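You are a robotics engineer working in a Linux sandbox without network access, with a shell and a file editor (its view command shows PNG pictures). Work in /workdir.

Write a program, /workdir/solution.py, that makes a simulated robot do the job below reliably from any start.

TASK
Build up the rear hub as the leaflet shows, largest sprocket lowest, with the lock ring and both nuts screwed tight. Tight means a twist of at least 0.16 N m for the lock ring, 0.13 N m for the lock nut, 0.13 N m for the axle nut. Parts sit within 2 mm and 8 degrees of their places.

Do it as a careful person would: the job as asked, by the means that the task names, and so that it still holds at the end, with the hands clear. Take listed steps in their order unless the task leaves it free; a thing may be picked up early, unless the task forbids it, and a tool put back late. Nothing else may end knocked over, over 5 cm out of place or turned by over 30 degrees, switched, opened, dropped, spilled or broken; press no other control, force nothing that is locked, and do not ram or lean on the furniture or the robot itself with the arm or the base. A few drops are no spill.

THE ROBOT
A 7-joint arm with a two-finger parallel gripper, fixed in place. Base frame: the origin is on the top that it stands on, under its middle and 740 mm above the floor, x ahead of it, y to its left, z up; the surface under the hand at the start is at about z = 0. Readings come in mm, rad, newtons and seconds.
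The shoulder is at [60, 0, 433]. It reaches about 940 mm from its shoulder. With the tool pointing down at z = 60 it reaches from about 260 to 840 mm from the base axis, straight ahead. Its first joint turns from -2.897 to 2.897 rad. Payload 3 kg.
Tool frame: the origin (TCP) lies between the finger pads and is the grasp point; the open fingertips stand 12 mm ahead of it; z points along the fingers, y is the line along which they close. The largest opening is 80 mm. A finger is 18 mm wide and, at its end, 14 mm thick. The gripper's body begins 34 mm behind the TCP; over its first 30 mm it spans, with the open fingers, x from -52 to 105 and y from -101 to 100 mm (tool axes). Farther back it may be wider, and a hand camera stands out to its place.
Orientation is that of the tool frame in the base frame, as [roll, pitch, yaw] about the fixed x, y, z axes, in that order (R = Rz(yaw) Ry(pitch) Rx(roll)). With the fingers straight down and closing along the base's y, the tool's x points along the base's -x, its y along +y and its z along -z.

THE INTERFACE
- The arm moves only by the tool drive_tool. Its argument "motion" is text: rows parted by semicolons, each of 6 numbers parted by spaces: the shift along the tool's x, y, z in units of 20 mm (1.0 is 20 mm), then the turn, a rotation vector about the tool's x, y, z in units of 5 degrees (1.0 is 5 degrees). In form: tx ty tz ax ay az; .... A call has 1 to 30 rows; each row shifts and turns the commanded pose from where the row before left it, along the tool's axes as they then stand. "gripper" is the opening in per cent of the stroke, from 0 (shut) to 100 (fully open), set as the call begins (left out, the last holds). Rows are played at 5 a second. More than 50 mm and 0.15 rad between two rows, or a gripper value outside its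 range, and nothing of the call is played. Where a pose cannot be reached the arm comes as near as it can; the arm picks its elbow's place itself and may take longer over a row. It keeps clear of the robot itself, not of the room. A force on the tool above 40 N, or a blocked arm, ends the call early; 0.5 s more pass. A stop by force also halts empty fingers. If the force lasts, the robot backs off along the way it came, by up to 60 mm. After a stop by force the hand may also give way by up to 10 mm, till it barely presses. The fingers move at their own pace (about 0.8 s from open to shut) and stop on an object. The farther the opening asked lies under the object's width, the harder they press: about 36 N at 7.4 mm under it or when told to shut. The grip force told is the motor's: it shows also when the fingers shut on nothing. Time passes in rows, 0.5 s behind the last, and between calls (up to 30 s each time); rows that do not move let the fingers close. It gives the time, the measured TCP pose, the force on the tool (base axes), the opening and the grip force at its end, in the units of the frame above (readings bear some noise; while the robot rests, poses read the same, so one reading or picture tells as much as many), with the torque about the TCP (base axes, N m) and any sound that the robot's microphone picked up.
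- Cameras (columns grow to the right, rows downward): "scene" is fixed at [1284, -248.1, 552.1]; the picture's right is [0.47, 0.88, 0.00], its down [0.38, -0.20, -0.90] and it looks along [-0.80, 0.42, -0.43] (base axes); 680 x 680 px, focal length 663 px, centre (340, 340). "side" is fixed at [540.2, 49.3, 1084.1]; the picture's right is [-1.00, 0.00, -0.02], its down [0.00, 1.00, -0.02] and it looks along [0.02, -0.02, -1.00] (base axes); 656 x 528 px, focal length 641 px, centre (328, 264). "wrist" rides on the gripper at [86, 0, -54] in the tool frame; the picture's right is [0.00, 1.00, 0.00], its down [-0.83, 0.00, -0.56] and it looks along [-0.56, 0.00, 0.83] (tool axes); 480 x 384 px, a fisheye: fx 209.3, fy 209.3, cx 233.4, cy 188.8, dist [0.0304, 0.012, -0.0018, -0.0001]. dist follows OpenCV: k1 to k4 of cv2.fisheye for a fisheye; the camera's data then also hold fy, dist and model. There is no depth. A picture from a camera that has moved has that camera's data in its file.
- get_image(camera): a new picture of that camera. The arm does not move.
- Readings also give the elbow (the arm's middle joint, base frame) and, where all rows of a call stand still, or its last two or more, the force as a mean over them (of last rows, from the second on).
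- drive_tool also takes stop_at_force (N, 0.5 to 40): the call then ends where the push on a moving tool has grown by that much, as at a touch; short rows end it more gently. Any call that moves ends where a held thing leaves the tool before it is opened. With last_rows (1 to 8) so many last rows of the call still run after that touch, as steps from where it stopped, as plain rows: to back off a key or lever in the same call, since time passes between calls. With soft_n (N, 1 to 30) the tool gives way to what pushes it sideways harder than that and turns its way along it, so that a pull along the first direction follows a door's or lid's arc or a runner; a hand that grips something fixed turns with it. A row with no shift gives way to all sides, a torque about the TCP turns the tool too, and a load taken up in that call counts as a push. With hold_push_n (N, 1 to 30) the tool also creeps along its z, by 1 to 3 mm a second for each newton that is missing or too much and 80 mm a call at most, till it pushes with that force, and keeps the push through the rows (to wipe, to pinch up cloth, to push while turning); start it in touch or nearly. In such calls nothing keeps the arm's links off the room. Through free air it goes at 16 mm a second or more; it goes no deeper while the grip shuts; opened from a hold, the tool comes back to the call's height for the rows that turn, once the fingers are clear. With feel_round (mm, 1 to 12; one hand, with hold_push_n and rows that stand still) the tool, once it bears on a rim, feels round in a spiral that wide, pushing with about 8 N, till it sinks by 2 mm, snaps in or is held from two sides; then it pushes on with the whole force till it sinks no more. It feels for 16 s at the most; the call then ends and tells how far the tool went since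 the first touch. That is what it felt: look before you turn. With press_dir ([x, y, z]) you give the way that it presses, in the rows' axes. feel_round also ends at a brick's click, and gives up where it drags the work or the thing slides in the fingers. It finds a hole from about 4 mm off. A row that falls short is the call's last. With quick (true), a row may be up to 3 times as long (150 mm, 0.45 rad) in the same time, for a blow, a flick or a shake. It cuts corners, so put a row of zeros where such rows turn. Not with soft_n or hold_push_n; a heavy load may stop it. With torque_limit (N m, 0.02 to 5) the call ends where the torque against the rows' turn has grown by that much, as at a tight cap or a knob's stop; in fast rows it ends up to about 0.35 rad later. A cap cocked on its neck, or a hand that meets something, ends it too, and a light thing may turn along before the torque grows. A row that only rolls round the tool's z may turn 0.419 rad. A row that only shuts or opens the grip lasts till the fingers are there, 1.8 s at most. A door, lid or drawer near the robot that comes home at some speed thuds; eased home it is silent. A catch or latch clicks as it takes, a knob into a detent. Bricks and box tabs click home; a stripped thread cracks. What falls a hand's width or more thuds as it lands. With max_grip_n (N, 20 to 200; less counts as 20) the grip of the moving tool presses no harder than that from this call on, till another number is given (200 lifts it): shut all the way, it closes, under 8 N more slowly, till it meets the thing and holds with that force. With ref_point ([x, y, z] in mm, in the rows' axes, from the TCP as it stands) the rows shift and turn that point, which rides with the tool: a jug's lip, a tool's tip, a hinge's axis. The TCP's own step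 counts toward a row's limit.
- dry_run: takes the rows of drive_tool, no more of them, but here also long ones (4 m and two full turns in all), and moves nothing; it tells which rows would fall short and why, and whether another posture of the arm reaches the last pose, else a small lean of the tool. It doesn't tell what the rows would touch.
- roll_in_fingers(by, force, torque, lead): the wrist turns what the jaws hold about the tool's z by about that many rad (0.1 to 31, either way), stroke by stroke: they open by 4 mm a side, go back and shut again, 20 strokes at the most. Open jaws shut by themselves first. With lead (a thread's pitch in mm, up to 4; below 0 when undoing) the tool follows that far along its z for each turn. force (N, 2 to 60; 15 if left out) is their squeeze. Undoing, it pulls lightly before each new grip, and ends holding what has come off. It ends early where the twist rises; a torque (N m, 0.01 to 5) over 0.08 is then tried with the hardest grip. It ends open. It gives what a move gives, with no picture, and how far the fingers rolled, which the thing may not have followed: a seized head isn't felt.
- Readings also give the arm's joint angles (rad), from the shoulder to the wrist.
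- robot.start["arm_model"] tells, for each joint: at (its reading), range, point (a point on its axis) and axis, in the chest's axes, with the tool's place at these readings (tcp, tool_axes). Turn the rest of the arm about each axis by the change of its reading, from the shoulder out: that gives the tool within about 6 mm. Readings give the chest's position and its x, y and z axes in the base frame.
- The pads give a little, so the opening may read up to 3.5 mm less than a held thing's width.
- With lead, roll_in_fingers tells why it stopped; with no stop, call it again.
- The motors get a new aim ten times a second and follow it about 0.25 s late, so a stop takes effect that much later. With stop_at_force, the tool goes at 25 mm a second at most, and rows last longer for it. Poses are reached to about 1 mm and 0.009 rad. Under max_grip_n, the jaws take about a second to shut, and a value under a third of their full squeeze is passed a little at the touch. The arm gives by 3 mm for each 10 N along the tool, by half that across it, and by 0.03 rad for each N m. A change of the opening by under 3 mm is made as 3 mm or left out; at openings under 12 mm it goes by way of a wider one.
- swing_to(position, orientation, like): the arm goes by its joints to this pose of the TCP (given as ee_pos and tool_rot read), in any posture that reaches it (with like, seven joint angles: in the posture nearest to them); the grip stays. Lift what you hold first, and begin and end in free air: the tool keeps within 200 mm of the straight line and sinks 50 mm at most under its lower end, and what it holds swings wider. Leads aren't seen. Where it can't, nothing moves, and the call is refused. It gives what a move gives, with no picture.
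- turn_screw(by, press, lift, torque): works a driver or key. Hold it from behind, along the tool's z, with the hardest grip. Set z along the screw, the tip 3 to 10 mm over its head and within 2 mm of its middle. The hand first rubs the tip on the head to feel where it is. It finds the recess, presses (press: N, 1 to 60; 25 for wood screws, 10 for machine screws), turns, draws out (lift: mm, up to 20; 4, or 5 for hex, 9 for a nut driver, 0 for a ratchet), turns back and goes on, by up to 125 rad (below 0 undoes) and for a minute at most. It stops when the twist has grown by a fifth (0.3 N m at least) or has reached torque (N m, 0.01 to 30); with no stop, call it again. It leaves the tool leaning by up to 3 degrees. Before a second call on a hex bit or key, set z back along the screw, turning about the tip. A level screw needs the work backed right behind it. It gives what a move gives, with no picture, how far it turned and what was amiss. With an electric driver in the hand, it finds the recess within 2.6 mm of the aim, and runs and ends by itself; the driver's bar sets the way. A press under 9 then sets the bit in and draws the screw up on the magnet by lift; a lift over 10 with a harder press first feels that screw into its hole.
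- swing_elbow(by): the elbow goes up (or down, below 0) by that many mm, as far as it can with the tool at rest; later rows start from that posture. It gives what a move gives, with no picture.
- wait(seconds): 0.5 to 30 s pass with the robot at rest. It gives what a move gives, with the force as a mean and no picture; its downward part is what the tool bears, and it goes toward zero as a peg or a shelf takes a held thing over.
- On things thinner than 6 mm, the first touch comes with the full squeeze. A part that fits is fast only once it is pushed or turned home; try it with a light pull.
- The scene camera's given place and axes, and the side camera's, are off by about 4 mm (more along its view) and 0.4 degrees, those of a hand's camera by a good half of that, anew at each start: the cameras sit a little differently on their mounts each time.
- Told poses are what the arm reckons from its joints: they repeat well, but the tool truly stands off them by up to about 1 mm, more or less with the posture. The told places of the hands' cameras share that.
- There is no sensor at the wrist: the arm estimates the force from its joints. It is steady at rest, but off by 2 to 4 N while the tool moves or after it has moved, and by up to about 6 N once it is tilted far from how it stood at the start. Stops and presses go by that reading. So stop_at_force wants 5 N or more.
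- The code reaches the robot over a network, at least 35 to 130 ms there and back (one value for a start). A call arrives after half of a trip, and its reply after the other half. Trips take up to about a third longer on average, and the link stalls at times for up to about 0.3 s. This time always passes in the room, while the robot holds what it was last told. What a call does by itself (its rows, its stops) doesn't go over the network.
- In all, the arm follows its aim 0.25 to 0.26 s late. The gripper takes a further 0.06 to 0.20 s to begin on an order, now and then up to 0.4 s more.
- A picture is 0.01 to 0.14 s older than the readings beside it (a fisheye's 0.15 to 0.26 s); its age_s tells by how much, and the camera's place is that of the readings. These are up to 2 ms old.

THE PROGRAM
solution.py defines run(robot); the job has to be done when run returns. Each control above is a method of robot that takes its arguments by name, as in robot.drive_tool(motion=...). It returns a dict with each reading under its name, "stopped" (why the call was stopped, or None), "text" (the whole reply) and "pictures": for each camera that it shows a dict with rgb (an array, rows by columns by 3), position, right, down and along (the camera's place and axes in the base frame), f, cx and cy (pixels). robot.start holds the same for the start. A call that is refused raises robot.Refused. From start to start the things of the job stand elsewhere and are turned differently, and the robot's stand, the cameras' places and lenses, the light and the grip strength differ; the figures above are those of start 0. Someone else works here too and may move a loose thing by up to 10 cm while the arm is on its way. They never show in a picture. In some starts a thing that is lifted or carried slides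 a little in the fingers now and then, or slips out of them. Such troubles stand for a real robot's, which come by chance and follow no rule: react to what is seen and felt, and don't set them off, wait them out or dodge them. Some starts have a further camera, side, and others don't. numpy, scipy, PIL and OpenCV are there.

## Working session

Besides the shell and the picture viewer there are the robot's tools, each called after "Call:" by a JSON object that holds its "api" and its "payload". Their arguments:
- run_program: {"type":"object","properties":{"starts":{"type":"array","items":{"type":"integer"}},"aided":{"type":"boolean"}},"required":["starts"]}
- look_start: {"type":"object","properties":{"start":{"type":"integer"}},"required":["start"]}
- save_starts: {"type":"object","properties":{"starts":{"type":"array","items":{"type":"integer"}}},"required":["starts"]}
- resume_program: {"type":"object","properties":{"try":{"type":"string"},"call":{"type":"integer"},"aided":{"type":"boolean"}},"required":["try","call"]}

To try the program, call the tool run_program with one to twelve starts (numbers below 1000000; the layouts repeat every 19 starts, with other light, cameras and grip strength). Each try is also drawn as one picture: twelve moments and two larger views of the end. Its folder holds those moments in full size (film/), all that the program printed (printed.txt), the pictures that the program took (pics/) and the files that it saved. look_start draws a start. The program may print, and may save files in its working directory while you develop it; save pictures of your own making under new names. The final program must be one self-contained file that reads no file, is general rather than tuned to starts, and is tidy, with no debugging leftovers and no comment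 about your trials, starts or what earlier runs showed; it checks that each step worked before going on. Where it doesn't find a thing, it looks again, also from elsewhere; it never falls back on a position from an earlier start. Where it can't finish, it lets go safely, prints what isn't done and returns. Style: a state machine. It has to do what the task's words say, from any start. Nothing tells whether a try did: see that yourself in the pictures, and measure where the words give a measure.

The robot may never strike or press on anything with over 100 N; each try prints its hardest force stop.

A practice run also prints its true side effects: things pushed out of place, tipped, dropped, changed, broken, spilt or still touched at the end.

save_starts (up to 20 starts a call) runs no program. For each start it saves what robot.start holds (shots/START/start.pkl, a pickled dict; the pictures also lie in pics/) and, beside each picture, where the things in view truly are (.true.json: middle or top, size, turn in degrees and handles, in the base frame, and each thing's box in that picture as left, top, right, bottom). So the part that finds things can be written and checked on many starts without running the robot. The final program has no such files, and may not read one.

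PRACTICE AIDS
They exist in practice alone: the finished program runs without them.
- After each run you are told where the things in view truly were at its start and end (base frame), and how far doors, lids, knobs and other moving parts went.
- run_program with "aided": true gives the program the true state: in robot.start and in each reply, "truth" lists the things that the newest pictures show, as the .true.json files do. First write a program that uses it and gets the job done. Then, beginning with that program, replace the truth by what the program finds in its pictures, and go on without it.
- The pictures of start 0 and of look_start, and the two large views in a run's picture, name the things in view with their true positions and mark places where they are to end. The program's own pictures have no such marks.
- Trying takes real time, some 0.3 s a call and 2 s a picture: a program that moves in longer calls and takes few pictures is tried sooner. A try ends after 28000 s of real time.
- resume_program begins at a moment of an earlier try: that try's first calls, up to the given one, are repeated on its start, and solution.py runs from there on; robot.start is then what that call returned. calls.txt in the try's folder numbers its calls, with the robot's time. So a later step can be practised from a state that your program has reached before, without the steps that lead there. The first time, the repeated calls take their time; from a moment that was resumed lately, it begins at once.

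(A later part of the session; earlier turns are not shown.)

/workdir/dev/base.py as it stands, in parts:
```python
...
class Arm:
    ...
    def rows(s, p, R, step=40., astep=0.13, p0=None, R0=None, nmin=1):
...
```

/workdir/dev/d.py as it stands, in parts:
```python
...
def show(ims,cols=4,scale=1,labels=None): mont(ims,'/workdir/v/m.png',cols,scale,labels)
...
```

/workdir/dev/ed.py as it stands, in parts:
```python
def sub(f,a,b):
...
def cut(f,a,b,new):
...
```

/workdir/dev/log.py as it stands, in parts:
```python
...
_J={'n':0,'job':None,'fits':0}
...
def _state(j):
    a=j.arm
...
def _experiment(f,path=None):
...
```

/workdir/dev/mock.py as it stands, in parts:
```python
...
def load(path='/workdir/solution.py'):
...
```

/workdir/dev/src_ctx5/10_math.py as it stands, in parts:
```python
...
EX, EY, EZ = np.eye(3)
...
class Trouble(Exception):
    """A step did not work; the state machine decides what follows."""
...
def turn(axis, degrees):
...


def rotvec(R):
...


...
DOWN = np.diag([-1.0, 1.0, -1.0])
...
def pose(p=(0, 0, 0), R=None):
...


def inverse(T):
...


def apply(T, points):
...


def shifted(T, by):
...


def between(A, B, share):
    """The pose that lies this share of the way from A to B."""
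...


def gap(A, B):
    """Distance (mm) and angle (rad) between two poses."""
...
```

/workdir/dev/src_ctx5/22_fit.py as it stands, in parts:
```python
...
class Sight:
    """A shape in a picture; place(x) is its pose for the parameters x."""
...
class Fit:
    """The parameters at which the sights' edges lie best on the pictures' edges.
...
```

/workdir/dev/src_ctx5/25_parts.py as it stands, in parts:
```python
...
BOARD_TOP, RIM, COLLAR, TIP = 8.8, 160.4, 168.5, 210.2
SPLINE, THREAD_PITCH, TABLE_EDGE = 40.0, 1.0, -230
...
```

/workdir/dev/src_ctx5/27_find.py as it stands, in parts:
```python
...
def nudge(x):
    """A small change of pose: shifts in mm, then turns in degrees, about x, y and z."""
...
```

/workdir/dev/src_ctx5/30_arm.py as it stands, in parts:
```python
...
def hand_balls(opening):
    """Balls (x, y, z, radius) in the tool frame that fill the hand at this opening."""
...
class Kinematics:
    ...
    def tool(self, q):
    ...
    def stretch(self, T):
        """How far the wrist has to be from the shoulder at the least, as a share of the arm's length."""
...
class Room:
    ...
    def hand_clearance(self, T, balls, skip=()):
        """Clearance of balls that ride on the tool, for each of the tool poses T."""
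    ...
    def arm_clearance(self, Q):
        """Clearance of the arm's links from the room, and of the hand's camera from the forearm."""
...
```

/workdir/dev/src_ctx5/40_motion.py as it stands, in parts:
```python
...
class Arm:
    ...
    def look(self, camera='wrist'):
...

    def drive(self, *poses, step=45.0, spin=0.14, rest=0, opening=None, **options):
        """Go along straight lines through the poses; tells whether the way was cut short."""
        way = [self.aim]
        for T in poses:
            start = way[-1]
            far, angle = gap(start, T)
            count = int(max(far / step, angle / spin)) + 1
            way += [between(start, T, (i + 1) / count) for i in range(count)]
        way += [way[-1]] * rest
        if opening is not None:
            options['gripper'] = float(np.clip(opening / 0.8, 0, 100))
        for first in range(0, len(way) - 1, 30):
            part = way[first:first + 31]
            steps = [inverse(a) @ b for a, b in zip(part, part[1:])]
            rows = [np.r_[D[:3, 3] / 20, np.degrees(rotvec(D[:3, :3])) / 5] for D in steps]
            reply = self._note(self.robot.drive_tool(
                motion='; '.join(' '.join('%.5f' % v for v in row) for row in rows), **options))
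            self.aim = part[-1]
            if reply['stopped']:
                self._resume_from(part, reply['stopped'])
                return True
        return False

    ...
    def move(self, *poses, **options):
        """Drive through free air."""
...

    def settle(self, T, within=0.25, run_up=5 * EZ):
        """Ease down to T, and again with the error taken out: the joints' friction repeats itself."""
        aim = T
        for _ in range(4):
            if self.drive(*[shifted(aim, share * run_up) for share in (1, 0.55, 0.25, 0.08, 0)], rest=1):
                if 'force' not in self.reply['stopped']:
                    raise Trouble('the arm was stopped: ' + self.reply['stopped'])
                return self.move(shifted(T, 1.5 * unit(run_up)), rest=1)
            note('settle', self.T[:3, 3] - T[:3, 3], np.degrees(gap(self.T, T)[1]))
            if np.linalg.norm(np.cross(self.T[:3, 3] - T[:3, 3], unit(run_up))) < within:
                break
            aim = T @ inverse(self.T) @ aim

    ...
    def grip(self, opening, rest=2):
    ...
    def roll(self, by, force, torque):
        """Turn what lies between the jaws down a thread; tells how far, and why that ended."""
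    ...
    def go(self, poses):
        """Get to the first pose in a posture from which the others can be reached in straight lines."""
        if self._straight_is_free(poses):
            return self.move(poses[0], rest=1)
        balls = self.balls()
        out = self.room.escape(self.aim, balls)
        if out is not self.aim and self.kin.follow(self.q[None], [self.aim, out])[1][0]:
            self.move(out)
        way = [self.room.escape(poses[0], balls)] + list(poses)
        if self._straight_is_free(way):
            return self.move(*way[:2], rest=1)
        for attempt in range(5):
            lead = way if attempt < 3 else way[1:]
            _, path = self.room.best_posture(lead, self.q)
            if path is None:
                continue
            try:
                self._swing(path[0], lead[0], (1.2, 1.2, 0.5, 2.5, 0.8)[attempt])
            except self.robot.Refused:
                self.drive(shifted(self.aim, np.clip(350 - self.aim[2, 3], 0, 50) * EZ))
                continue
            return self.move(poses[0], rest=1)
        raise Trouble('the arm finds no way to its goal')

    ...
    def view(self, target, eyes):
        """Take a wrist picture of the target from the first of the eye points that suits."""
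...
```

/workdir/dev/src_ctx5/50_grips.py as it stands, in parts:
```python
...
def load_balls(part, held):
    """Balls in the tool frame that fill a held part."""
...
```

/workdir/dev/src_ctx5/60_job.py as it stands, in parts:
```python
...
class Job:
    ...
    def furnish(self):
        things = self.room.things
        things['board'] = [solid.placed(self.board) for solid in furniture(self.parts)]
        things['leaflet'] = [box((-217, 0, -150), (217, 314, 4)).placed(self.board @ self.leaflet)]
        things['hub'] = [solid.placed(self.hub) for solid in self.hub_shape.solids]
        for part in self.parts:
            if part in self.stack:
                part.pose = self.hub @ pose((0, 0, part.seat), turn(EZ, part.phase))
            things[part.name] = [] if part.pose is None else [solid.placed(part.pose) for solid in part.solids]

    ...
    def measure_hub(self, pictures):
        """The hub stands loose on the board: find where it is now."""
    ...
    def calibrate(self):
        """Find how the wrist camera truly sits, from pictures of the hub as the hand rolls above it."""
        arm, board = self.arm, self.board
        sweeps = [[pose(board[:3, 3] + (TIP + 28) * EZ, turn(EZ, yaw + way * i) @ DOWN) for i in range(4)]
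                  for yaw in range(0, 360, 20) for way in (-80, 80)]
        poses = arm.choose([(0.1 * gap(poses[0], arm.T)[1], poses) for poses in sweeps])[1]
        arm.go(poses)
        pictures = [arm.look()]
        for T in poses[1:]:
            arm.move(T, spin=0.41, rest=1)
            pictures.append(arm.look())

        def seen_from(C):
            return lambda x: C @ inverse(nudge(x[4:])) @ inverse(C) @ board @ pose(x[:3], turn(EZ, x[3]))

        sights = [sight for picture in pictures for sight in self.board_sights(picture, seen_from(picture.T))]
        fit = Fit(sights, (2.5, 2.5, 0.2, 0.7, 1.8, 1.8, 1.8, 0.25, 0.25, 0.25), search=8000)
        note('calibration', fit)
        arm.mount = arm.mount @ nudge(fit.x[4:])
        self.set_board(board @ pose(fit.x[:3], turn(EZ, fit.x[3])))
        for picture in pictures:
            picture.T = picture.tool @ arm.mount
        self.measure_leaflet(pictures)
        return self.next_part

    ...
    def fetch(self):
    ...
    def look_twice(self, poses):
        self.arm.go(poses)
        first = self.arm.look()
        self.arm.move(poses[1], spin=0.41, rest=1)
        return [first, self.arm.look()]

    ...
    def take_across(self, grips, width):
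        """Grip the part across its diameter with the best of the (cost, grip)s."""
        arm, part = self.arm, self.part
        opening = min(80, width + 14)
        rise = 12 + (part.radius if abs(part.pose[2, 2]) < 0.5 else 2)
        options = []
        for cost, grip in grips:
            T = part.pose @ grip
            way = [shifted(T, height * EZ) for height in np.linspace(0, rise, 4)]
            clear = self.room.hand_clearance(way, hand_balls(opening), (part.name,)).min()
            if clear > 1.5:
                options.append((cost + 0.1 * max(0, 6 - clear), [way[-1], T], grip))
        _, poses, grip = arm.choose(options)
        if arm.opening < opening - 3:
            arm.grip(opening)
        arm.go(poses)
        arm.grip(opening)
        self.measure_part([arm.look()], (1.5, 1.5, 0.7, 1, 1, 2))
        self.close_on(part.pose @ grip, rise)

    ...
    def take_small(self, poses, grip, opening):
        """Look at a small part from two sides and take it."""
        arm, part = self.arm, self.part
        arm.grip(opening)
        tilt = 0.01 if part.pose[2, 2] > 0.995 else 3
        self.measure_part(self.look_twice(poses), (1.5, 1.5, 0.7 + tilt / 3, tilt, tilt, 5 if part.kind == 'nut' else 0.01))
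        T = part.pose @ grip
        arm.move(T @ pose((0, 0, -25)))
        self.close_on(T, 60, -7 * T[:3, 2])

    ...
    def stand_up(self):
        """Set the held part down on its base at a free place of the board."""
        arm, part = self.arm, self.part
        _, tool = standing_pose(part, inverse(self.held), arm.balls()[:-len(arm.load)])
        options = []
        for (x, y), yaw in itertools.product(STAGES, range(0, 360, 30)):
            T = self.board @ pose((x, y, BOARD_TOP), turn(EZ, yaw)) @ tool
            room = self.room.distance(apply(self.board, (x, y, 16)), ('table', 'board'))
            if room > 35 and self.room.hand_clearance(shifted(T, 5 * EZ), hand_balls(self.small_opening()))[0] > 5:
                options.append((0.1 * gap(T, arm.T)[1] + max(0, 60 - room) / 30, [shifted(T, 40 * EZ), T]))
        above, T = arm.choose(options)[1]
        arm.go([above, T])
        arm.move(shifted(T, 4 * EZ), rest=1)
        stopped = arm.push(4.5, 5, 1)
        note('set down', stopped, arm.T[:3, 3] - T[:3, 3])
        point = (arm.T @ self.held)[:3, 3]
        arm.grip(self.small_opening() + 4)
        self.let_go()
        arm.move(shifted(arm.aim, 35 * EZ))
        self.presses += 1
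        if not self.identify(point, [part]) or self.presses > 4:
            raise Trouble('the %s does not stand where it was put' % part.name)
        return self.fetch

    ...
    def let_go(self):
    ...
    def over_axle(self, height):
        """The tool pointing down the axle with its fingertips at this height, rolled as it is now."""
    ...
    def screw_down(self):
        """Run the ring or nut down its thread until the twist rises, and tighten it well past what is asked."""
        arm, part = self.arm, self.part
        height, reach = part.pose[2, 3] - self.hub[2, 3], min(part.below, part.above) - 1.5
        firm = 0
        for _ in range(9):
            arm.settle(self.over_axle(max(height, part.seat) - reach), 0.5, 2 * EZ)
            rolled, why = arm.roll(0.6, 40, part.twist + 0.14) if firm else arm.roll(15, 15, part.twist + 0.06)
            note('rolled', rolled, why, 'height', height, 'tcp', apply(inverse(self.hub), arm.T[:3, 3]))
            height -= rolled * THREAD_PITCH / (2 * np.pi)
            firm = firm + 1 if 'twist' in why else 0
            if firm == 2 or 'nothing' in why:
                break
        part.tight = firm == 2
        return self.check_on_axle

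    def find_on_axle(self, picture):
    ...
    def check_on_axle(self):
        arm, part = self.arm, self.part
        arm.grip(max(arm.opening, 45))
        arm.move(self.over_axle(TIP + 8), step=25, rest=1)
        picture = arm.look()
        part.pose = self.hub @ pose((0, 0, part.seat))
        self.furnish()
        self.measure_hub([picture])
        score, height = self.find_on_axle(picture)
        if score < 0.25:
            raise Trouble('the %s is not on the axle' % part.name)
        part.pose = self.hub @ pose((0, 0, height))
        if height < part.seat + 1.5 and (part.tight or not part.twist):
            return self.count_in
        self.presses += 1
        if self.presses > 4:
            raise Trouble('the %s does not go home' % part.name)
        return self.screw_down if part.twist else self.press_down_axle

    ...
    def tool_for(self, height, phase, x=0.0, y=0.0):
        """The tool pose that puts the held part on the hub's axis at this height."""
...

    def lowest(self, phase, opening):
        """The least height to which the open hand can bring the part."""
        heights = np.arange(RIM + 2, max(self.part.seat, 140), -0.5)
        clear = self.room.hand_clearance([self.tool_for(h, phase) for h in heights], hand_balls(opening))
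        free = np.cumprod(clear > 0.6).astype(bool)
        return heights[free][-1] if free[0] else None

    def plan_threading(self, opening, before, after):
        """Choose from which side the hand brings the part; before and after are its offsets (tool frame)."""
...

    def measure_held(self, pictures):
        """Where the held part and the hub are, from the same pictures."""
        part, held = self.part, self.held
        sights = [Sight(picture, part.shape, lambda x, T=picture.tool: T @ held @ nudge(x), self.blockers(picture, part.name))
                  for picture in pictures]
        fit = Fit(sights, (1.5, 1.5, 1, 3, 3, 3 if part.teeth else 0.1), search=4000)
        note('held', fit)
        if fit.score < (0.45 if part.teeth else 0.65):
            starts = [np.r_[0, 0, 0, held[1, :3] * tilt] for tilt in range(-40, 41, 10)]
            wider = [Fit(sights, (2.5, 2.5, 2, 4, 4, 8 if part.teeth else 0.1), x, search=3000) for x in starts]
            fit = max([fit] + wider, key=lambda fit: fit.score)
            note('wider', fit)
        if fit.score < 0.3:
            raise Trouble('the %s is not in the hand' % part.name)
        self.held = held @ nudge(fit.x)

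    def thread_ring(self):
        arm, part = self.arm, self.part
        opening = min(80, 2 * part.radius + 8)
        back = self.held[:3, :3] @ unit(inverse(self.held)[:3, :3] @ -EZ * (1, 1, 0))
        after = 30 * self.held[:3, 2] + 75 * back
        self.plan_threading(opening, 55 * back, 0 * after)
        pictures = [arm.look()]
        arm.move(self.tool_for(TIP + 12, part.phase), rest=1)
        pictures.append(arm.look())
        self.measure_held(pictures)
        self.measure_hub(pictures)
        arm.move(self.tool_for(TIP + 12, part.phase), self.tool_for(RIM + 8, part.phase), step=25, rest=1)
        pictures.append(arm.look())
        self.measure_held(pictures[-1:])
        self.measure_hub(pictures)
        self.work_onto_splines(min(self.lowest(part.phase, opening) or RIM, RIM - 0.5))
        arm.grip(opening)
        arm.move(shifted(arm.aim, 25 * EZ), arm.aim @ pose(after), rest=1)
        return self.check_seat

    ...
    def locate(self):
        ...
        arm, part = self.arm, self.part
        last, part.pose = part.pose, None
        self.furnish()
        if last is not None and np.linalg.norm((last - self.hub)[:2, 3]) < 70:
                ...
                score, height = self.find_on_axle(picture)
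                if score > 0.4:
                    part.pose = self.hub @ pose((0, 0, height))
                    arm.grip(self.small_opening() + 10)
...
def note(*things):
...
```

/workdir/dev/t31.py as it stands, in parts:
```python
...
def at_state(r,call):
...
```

View /workdir/v/m.png

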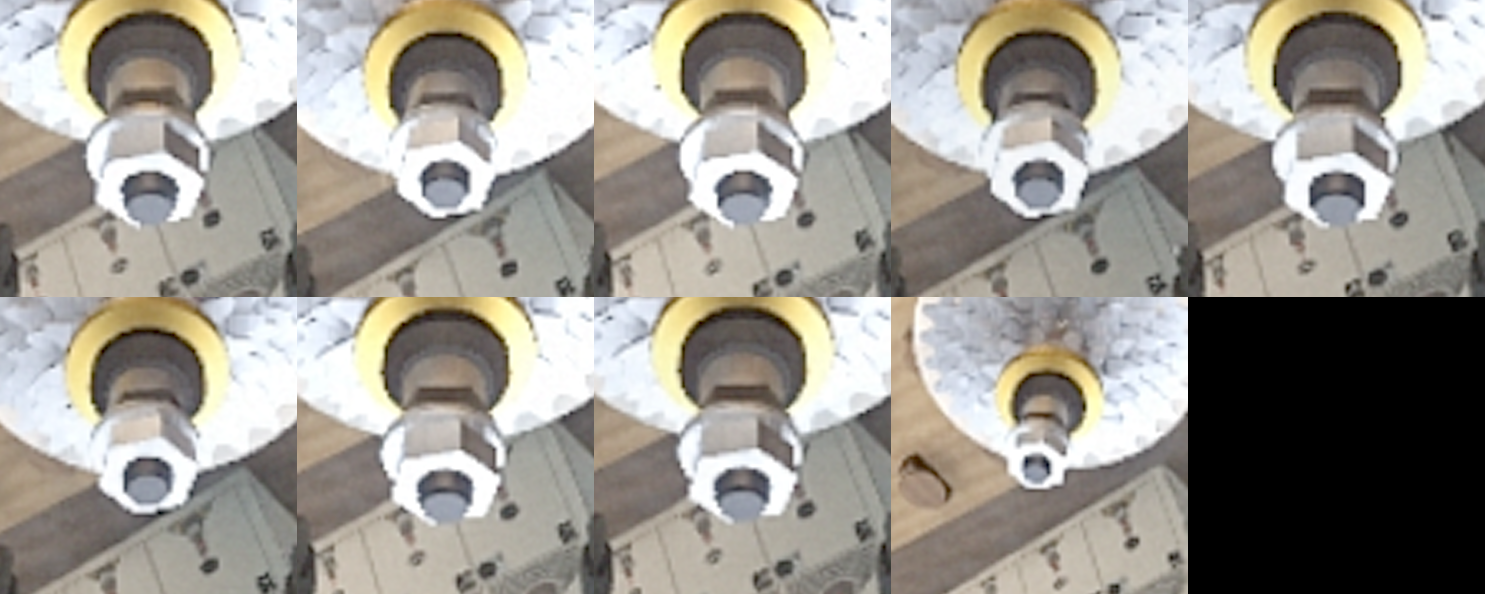

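```bash
cd /workdir && cat > dev/e50.py <<'E'
exec(open('/workdir/dev/ed.py').read())
M,J='src/40_motion.py','src/60_job.py'
sub(M,"def drive(self, *poses, step=45.0, spin=0.14, rest=0, opening=None, **options):","def drive(self, *poses, step=45.0, rest=0, opening=None, **options):")
sub(M,"""            count = int(max(far / step, angle / spin)) + 1
""","""            rolls = far < 1e-3 and np.linalg.norm(start[:3, 2] - T[:3, 2]) < 1e-5
            count = int(max(far / step, angle / (0.41 if rolls else 0.14))) + 1
""")
sub(J,"arm.move(T, spin=0.41, rest=1)","arm.move(T, rest=1)")
sub(J,"self.arm.move(poses[1], spin=0.41, rest=1)","self.arm.move(poses[1], rest=1)")
cut(J,"        firm = 0\n","        return self.check_on_axle\n","""        felt, why = 0, ''
        for _ in range(8):
            arm.settle(self.over_axle(max(height, part.seat) - reach), 0.5, 2 * EZ)
            firm = 'twist' in why
            rolled, why = arm.roll(0.6, 40, part.twist + 0.14) if firm else arm.roll(15, 15, part.twist + 0.05)
            note('rolled', rolled, why, 'height', height, 'tcp', apply(inverse(self.hub), arm.T[:3, 3]))
            height -= rolled * THREAD_PITCH / (2 * np.pi)
            felt += 'twist' in why
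            if felt == 2 or 'nothing' in why or (felt and not firm and not why):
                break
        part.tight = felt > 0
""")
sub(J,'''and tighten it well past what is asked."""''','''and tighten it well past what is asked.
        Jaws that slip over a tight nut's corners roll on without a stop."""''')
sub(J,"""            if room > 35 and self.room""","""            near = arm.kin.stretch(pose(apply(self.board, (x, y, 20)), DOWN)) < 0.95
            if near and room > 35 and self.room""")
cut(J,"    def measure_held(self","    def thread_ring",'''    def measure_held(self, pictures):
        """Where the part sits in the fingers: it may have turned or tipped there. Tells by how many degrees."""
        part, held = self.part, self.held
        blockers = [self.blockers(picture, part.name) for picture in pictures]
        spins, spin = (np.arange(-3, 4) * 180 / part.teeth, 3) if part.teeth else ([0], 0.1)

        def fit_from(tilt, a, spread):
            start = held @ pose(R=turn(held[1, :3], tilt) @ turn(EZ, a))
            fit = Fit([Sight(picture, part.shape, lambda x, T=picture.tool @ start: T @ nudge(x), solids)
                       for picture, solids in zip(pictures, blockers)], spread, search=2000 if part.teeth else 4000)
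            return fit.score - (abs(a) + abs(tilt)) / 1500, start @ nudge(fit.x), fit

        found = [fit_from(0, a, (1.5, 1.5, 1, 3, 3, spin)) for a in spins]
        if max(result[0] for result in found) < (0.42 if part.teeth else 0.65):
            found += [fit_from(tilt, a, (2.5, 2.5, 2, 4, 4, spin)) for tilt in range(-40, 41, 10) for a in spins]
        score, found, fit = max(found, key=lambda result: result[0])
        note('held', score, fit, (inverse(held) @ found)[:3, 3], np.degrees(rotvec(held[:3, :3].T @ found[:3, :3])))
        if score < 0.3:
            raise Trouble('the %s is not in the hand' % part.name)
        self.held = found
        self.arm.load = load_balls(part, found)
        return np.degrees(gap(held, found)[1])

''')
sub(J,"""        self.measure_held(pictures)
        self.measure_hub(pictures)
""","""        turned = self.measure_held(pictures)
        self.measure_hub(pictures)
        if turned > 8:
            self.plan_threading(opening, 0 * back, 0 * back)
""")
sub(J,"""        self.measure_held(pictures[-1:])
""","""        if self.measure_held(pictures[-1:]) > 8:
            raise Trouble('the %s has shifted in the fingers' % part.name)
""")
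sub(J,'''    def lowest(self, phase, opening):
        """The least height to which the open hand can bring the part."""
        heights = np.arange(RIM + 2, max(self.part.seat, 140), -0.5)
        clear = self.room.hand_clearance([self.tool_for(h, phase) for h in heights], hand_balls(opening))
''','''    def lowest(self, phase, opening, grip=None):
        """The least height to which the open hand can bring the part."""
        heights = np.arange(RIM + 2, max(self.part.seat, 140), -0.5)
        T = self.hub @ pose(R=turn(EZ, phase)) @ (inverse(self.held) if grip is None else grip)
        clear = self.room.hand_clearance([shifted(T, height * EZ) for height in heights], hand_balls(opening))
''')
sub(J,"""            if clear > 1.5:
                options.append((cost + 0.1 * max(0, 6 - clear), [way[-1], T], grip))
""","""            low = self.lowest(0, min(80, width + 8), grip) if clear > 1.5 else None
            if low is not None:
                options.append((cost + 0.1 * max(0, 6 - clear) + 0.1 * max(0, low - max(155, part.seat + 0.5)), [way[-1], T], grip))
""")
E
python dev/e50.py && grep -h "on axle" runs/018_*/log.txt runs/020_*/log.txt | sed 's/.*on axle (np.float64(\([0-9.]\{4\}\).*/\1/' | sort -n | uniq -c | awk '{printf "%s:%s ", $2,$1}'; echo; grep -n "== take_slanted" -A8 runs/020_start63/log.txt | cut -c1-220 | head -50
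```

```text
0.32:4 0.33:2 0.45:1 0.49:2 0.52:1 0.53:2 0.54:1 0.55:5 0.56:6 0.57:2 0.58:6 0.59:4 0.60:3 0.61:3 0.62:1 0.63:7 0.64:2 0.65:4 0.66:6 0.67:5 0.68:3 0.69:4 0.70:7 0.72:2 0.73:3 0.74:4 0.75:2 0.76:1 0.77:3 0.78:7 0.79:1 0.80:2 0.81:5 0.82:2 0.83:1 0.86:1 0.91:1 372.4:1 386.9:1 401.0:1 409.8:1 410.2:1 410.5:1 413.9:1 449.6:1 456.3:1 675.1:1 683.3:1 720.3:1 730.7:1 746.6:1 758.8:1 766.0:1 852.9:1 1014.8:1 1062.9:1 1084.5:1 1099.9:1 1107.8:1 1170.8:1 1285.9:1 1377.6:1 1446.0:1 1448.1:1 1456.6:1 1543.7:1 1635.3:1 
506: 876.0 c523 == take_slanted axle sleeve real 1271 cpu 144 
507- 893.6 c527   pic 107 wrist TRUE-guess [-0.26  0.07  0.2 ] z 8 yaw -92 (guess -18.3) tilt 90 db [ 0.2  -0.44 -0.31] 
508- 893.6 c527 REFUSED drive_tool row 1 steps farther than a row can; nothing moved q [ 0.42  0.66 -0.81  2.77  0.57  0.51 -1.83] like 0 
509- 893.6 c527 TROUBLE row 1 steps farther than a row can; nothing moved 
510- 893.6 c527 == recover axle sleeve real 1283 cpu 149 
511- 896.7 c530 == locate axle sleeve real 1284 cpu 149 
512- 896.7 c530 == search axle sleeve real 1284 cpu 149 
513- 901.3 c532   pic 108 wrist TRUE-guess [-311.96 -104.96 -173.96] z 8 yaw -92 (guess -179.9) tilt 90 db [-0.1  -0.16  0.  ] 
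514- 903.3 c534   pic 109 wrist TRUE-guess [-311.96 -104.96 -173.96] z 8 yaw -92 (guess -179.9) tilt 90 db [ 0.53 -0.3  -0.4 ] 
--
523: 903.3 c534 == take_slanted axle sleeve real 1298 cpu 159 
524- 922.3 c540   pic 110 wrist TRUE-guess [ 0.41 -0.08 -0.27] z 8 yaw -92 (guess -179.5) tilt 90 db [-0.26 -0.28 -0.12] 
525- 922.3 c540 REFUSED drive_tool row 1 steps farther than a row can; nothing moved q [-1.    0.37  0.16  2.74 -0.82  0.62  0.9 ] like 0 
526- 922.3 c540 TROUBLE row 1 steps farther than a row can; nothing moved 
527- 922.3 c540 == recover axle sleeve real 1309 cpu 162 
528- 925.4 c543 == locate axle sleeve real 1310 cpu 162 
529- 925.4 c543 == search axle sleeve real 1310 cpu 162 
530- 935.3 c548   pic 111 wrist TRUE-guess [-311.96 -104.96 -173.96] z 8 yaw -92 (guess -179.9) tilt 90 db [ 0.31 -0.17 -0.2 ] 
531- 937.4 c550   pic 112 wrist TRUE-guess [-311.96 -104.96 -173.96] z 8 yaw -92 (guess -179.9) tilt 90 db [-0.01 -0.17 -0.37] 
--
540: 937.4 c550 == take_slanted axle sleeve real 1326 cpu 171 
541- 951.0 c554   pic 113 wrist TRUE-guess [0.09 0.57 0.27] z 8 yaw -92 (guess -6.3) tilt 90 db [-0.03 -0.01 -0.22] 
542- 951.0 c554 REFUSED drive_tool row 1 steps farther than a row can; nothing moved q [ 0.72  0.95 -0.95  2.72  1.04  0.76 -0.4 ] like 0 
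543- 951.0 c554 TROUBLE row 1 steps farther than a row can; nothing moved 
544- 951.0 c554 == recover axle sleeve real 1335 cpu 174 
545- 954.0 c557 == locate axle sleeve real 1336 cpu 174 
546- 954.0 c557 == search axle sleeve real 1336 cpu 174 
547- 957.9 c559   pic 114 wrist TRUE-guess [-311.96 -104.96 -173.96] z 8 yaw -92 (guess -179.9) tilt 90 db [-0.03 -0.09 -0.1 ] 
548- 960.0 c561   pic 115 wrist TRUE-guess [-311.96 -104.96 -173.96] z 8 yaw -92 (guess -179.9) tilt 90 db [ 0.11  0.1  -0.1 ] 
--
557: 960.0 c561 == take_slanted axle sleeve real 1347 cpu 181 
558- 975.2 c567   pic 116 wrist TRUE-guess [-0.79  0.43 -0.03] z 8 yaw -92 (guess -0.6) tilt 90 db [ 0.02 -0.04 -0.2 ] 
559- 975.2 c567 REFUSED drive_tool row 1 steps farther than a row can; nothing moved q [ 0.78  0.91 -1.    2.85  1.51  0.7   0.56] like 0 
560- 975.2 c567 TROUBLE row 1 steps farther than a row can; nothing moved 
561- 975.2 c567 == recover axle sleeve real 1357 cpu 185 
562- 978.1 c570 == locate axle sleeve real 1358 cpu 185 
563- 978.1 c570 == search axle sleeve real 1358 cpu 185 
564- 981.4 c572   pic 117 wrist TRUE-guess [-311.96 -104.96 -173.96] z 8 yaw -92 (guess -179.9) tilt 90 db [ 0.05 -0.44 -0.1 ] 
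565- 983.4 c574   pic 118 wrist TRUE-guess [-311.96 -104.96 -173.96] z 8 yaw -92 (guess -179.9) tilt 90 db [ 0.04 -0.07 -0.1 ] 
--
574: 983.4 c574 == take_slanted axle sleeve real 1369 cpu 192 
575-1000.5 c580     drive_tool stopped in row 2: the force on the tool passed its limit at 40 N (the readings are from after the stop); the commanded pose is now the measured one []  
576-1001.5 c580 TROUBLE the arm was stopped: stopped in row 2: the force on the tool passed its limit at 40 N (the readings are from after the stop); the commanded pose is now the measured one 
577-1001.5 c580 == recover axle sleeve real 1380 cpu 195 
578-1004.9 c583 == locate axle sleeve real 1381 cpu 195 
579-1004.9 c583 == search axle sleeve real 1381 cpu 195 
580-1011.1 c585   pic 119 wrist TRUE-guess [-311.96 -104.96 -173.96] z 8 yaw -92 (guess -179.9) tilt 90 db [ 0.23  0.37 -0.57] 
581-1013.2 c587   pic 120 wrist TRUE-guess [-311.96 -104.96 -173.96] z 8 yaw -92 (guess -179.9) tilt 90 db [-0.08  0.07 -0.44] 
582-1013.2 c587 axle sleeve flat 0.16 x[ 2.71  1.64 -0.45 -0.   -0.    0.  ] err[0.18 0.19 0.3  0.01 0.01 0.01] score 0.25 sup 46 [308.52 103.59   4.75]  #175
--
```

```bash
cd /workdir && sed -n 575,584p runs/020_start63/calls.txt | cut -c1-200; cat > dev/t46.py <<'E'
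exec(open('/workdir/dev/t31.py').read().split("if __name__=='__main__':\n    ims")[0])
r='020_start63'
j=at_state(r,574); print('part',j.part.pose[:3,3],apply(inverse(j.board),j.part.pose[:3,3]),'leaflet',j.leaflet[:3,3]); print([l for l in open(f'/workdir/runs/{r}/log.txt') if 'leaflet' in l])
for c in (574,580,583):
    s=pickle.load(open(f'/workdir/runs/{r}/state_{c:04d}.pkl','rb')); T=s['aim']; print(c,s['q'],apply(inverse(j.board),T[:3,3]),'z',j.board[:3,:3].T@T[:3,2],'x',j.board[:3,:3].T@T[:3,0])
    for n in j.room.things:
        others=[k for k in j.room.things if k!=n]
        if not j.room.things[n]: continue
        h=j.room.hand_clearance(j.arm.kin.tool(s['q']),hand_balls(80),others)[0]
        if h<30: print('   ',n,h)
    print('  arm',j.room.arm_clearance(s['q']), 'tool at q',apply(inverse(j.board),j.arm.kin.tool(s['q'])[:3,3]))
ims=[cv2.imread(f)[...,::-1] for f in sorted(glob.glob(f'/workdir/runs/{r}/film/*'))][7:10]; show(ims,3)
E
python dev/t46.py; ls runs/020_start63/film
```

```text
575 992.4 s drive_tool
576 994.4 s swing_to
577 996.1 s swing_to
578 998.3 s swing_to
579 1000.5 s swing_to
580 1001.5 s drive_tool
581 1002.5 s drive_tool
582 1003.5 s drive_tool
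583 1004.9 s drive_tool
584 1011.1 s drive_tool
part [ 168.06 -230.44    7.99] [311.97 105.14   7.97] leaflet [243. 130.   0.]
['  12.4 c10 leaflet x[-5.    0.17 -3.06 -0.68] err[0.14 0.22 0.08 0.19] score 0.81 sup 330  #3\n']
574 [ 0.21  0.7  -0.81  2.81  1.92  0.52  1.76] [311.24 105.12  85.2 ] z [ 0. -0. -1.] x [-0.5   0.87  0.  ]
    leaflet 0.5431671142578125
  arm [68.79] tool at q [310.78 104.43  84.97]
580 [ 0.18  0.74 -0.58  2.76  0.63  0.35 -1.87] [285.71  78.71  54.28] z [ 0.53 -0.02 -0.85] x [0.57 0.74 0.34]
    table 20.4815673828125
    stand 16.89012908935547
    board 2.202727794647217
    leaflet -2.73272705078125
  arm [75.11] tool at q [286.03  78.23  54.44]
583 [ 0.49  0.56 -0.95  2.87  0.45  0.5  -1.78] [285.71  78.71 119.98] z [ 0.53 -0.02 -0.85] x [0.57 0.74 0.34]
  arm [76.87] tool at q [285.56  77.63 119.91]
00_0s.png
01_51s.png
02_98s.png
03_154s.png
04_240s.png
05_371s.png
06_512s.png
07_683s.png
08_915s.png
09_1138s.png
10_1511s.png
11_1643s.png
```

```bash
cd /workdir && cat > dev/e51.py <<'E'
exec(open('/workdir/dev/ed.py').read())
M,J='src/40_motion.py','src/60_job.py'
sub(M,'''    def settle(self''','''    def approach(self, *poses):
        """Drive through free air; where there is little room, slowly and ready to stop at a touch."""
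        if len(poses) > 1:
            self.move(*poses[:-1])
        way = [between(self.aim, poses[-1], share) for share in (0.5, 1)]
        tight = self.room.hand_clearance(way, hand_balls(self.opening)).min() < 7
        self.move(poses[-1], rest=1, **({'stop_at_force': 15} if tight else {}))

    def settle(self''')
sub(M,"""            return self.move(poses[0], rest=1)
        balls""","""            return self.approach(poses[0])
        balls""")
sub(M,"return self.move(*way[:2], rest=1)","return self.approach(*way[:2])")
sub(M,"            return self.move(poses[0], rest=1)\n        raise","            return self.approach(poses[0])\n        raise")
sub(J,"self.arm.move(poses[1], rest=1)","self.arm.approach(poses[1])")
sub(J,"arm.move(T @ pose((0, 0, -25)))","arm.approach(T @ pose((0, 0, -25)))")
sub(J,"(217, 314, 4)","(217, 314, 6)")
sub(J,"        if score < 0.25:\n            raise Trouble('the %s is not on the axle'","        if score < 0.38:\n            raise Trouble('the %s is not on the axle'")
sub(J,"if score > 0.4:\n                    part.pose = self.hub @ pose((0, 0, height))","if score > 0.38:\n                    part.pose = self.hub @ pose((0, 0, height))")
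E
python dev/e51.py; cat > dev/x7.py <<'E'
def _x(j):
    a=j.arm; rng=np.random.default_rng(int(np.asarray(a.robot.start['pictures']['scene']['rgb']).sum())%100000)
    discs=[p for p in j.parts if p.kind in('plate','cog')]
    k0=int(rng.choice([0,0,0,1,1,2,2,3,4,5])); first=j.parts.index(discs[k0])
    st=j.survey
    while len(j.stack)<first or j.hub is None or st.__name__!='next_part':
        try: st=st()
        except Trouble as t: note('TROUBLE',t); st=j.recover
    a.look('scene')
    todo=discs[k0:k0+3]+[[p for p in j.parts if p.kind=='spacer' and p not in j.stack][0]]
    move=a.move
    for part in todo:
        j.part=part; mode=rng.choice(['lift','lift','route']); h=rng.uniform(35,110) if part.kind!='spacer' else 14
        if part.kind=='spacer': mode=rng.choice(['lift','route','route'])
        def lift(*poses,**k):
            if k.get('step')==30 and j.held is not None:
                if mode=='lift': return move(*[shifted(a.aim,s*h*EZ) for s in (.2,1)],step=30)
            return move(*poses,**k)
        a.move=lift
        try:
            j.fetch()()
            a.move=move
            if mode=='route':
                a.move(shifted(a.aim,max(0,170-a.aim[2,3])*EZ))
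                goal=min((j.tool_for(TIP+12,ph) for ph in range(0,360,40)),key=lambda T:gap(T,a.aim)[1])
                a.go([between(a.aim,goal,rng.uniform(.1,.6))])
            at=apply(inverse(j.board),(a.T@j.held)[:3,3])
            a.drive(shifted(a.aim,25*EZ),rest=8,opening=min(80,a.opening+8))
            part.pose=a.T@j.held; pickle.dump(_state(j),open('drop_%04d.pkl'%_J['calls'],'wb')); part.pose=None
            j.let_go(); j.furnish(); a.move(shifted(a.aim,max(0,200-a.aim[2,3])*EZ))
            c=_J['calls']; n0=_J['n']
            for x,y in ((-200,0),(-200,-130),(100,-60)):
                a.view(apply(j.board,(x,y,0)),apply(j.board,[(x,y,260),(x,y-40,280),(.7*x,y-40,320)]))
            a.look('scene')
            key='spacer' if part.kind=='spacer' else part.name.split()[-1]; rows=[]
            for n in range(n0+1,_J['n']+1):
                for t in pickle.load(open('snap_%d.pkl'%n,'rb'))['truth']:
                    if t['name'].endswith(key) and abs(t['size'][0]-2*part.radius)<3:
                        p=apply(inverse(j.board),t['centre']).round()
                        if part.kind=='spacer' and (p[2]>100 or any(np.linalg.norm(p-q.home[:3,3])<3 for q in j.parts if q.kind=='spacer' and q is not part)): continue
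                        rows.append('%s t%d'%(p,t['tilt']))
            note('DROP',part.name,mode,'from',at.round(),'home',part.home[:3,3].round(),'->',sorted(set(rows)),'pics',n0+1)
        except Trouble as t:
            a.move=move; note('DROPFAIL',part.name,t); j.let_go(); a.grip(80); a.move(shifted(a.aim,max(0,200-a.aim[2,3])*EZ))
run=_experiment(_x)
E
dev/build.sh dev/x7.py >/dev/null; python -c "import solution"
```

```text
(no output)
```

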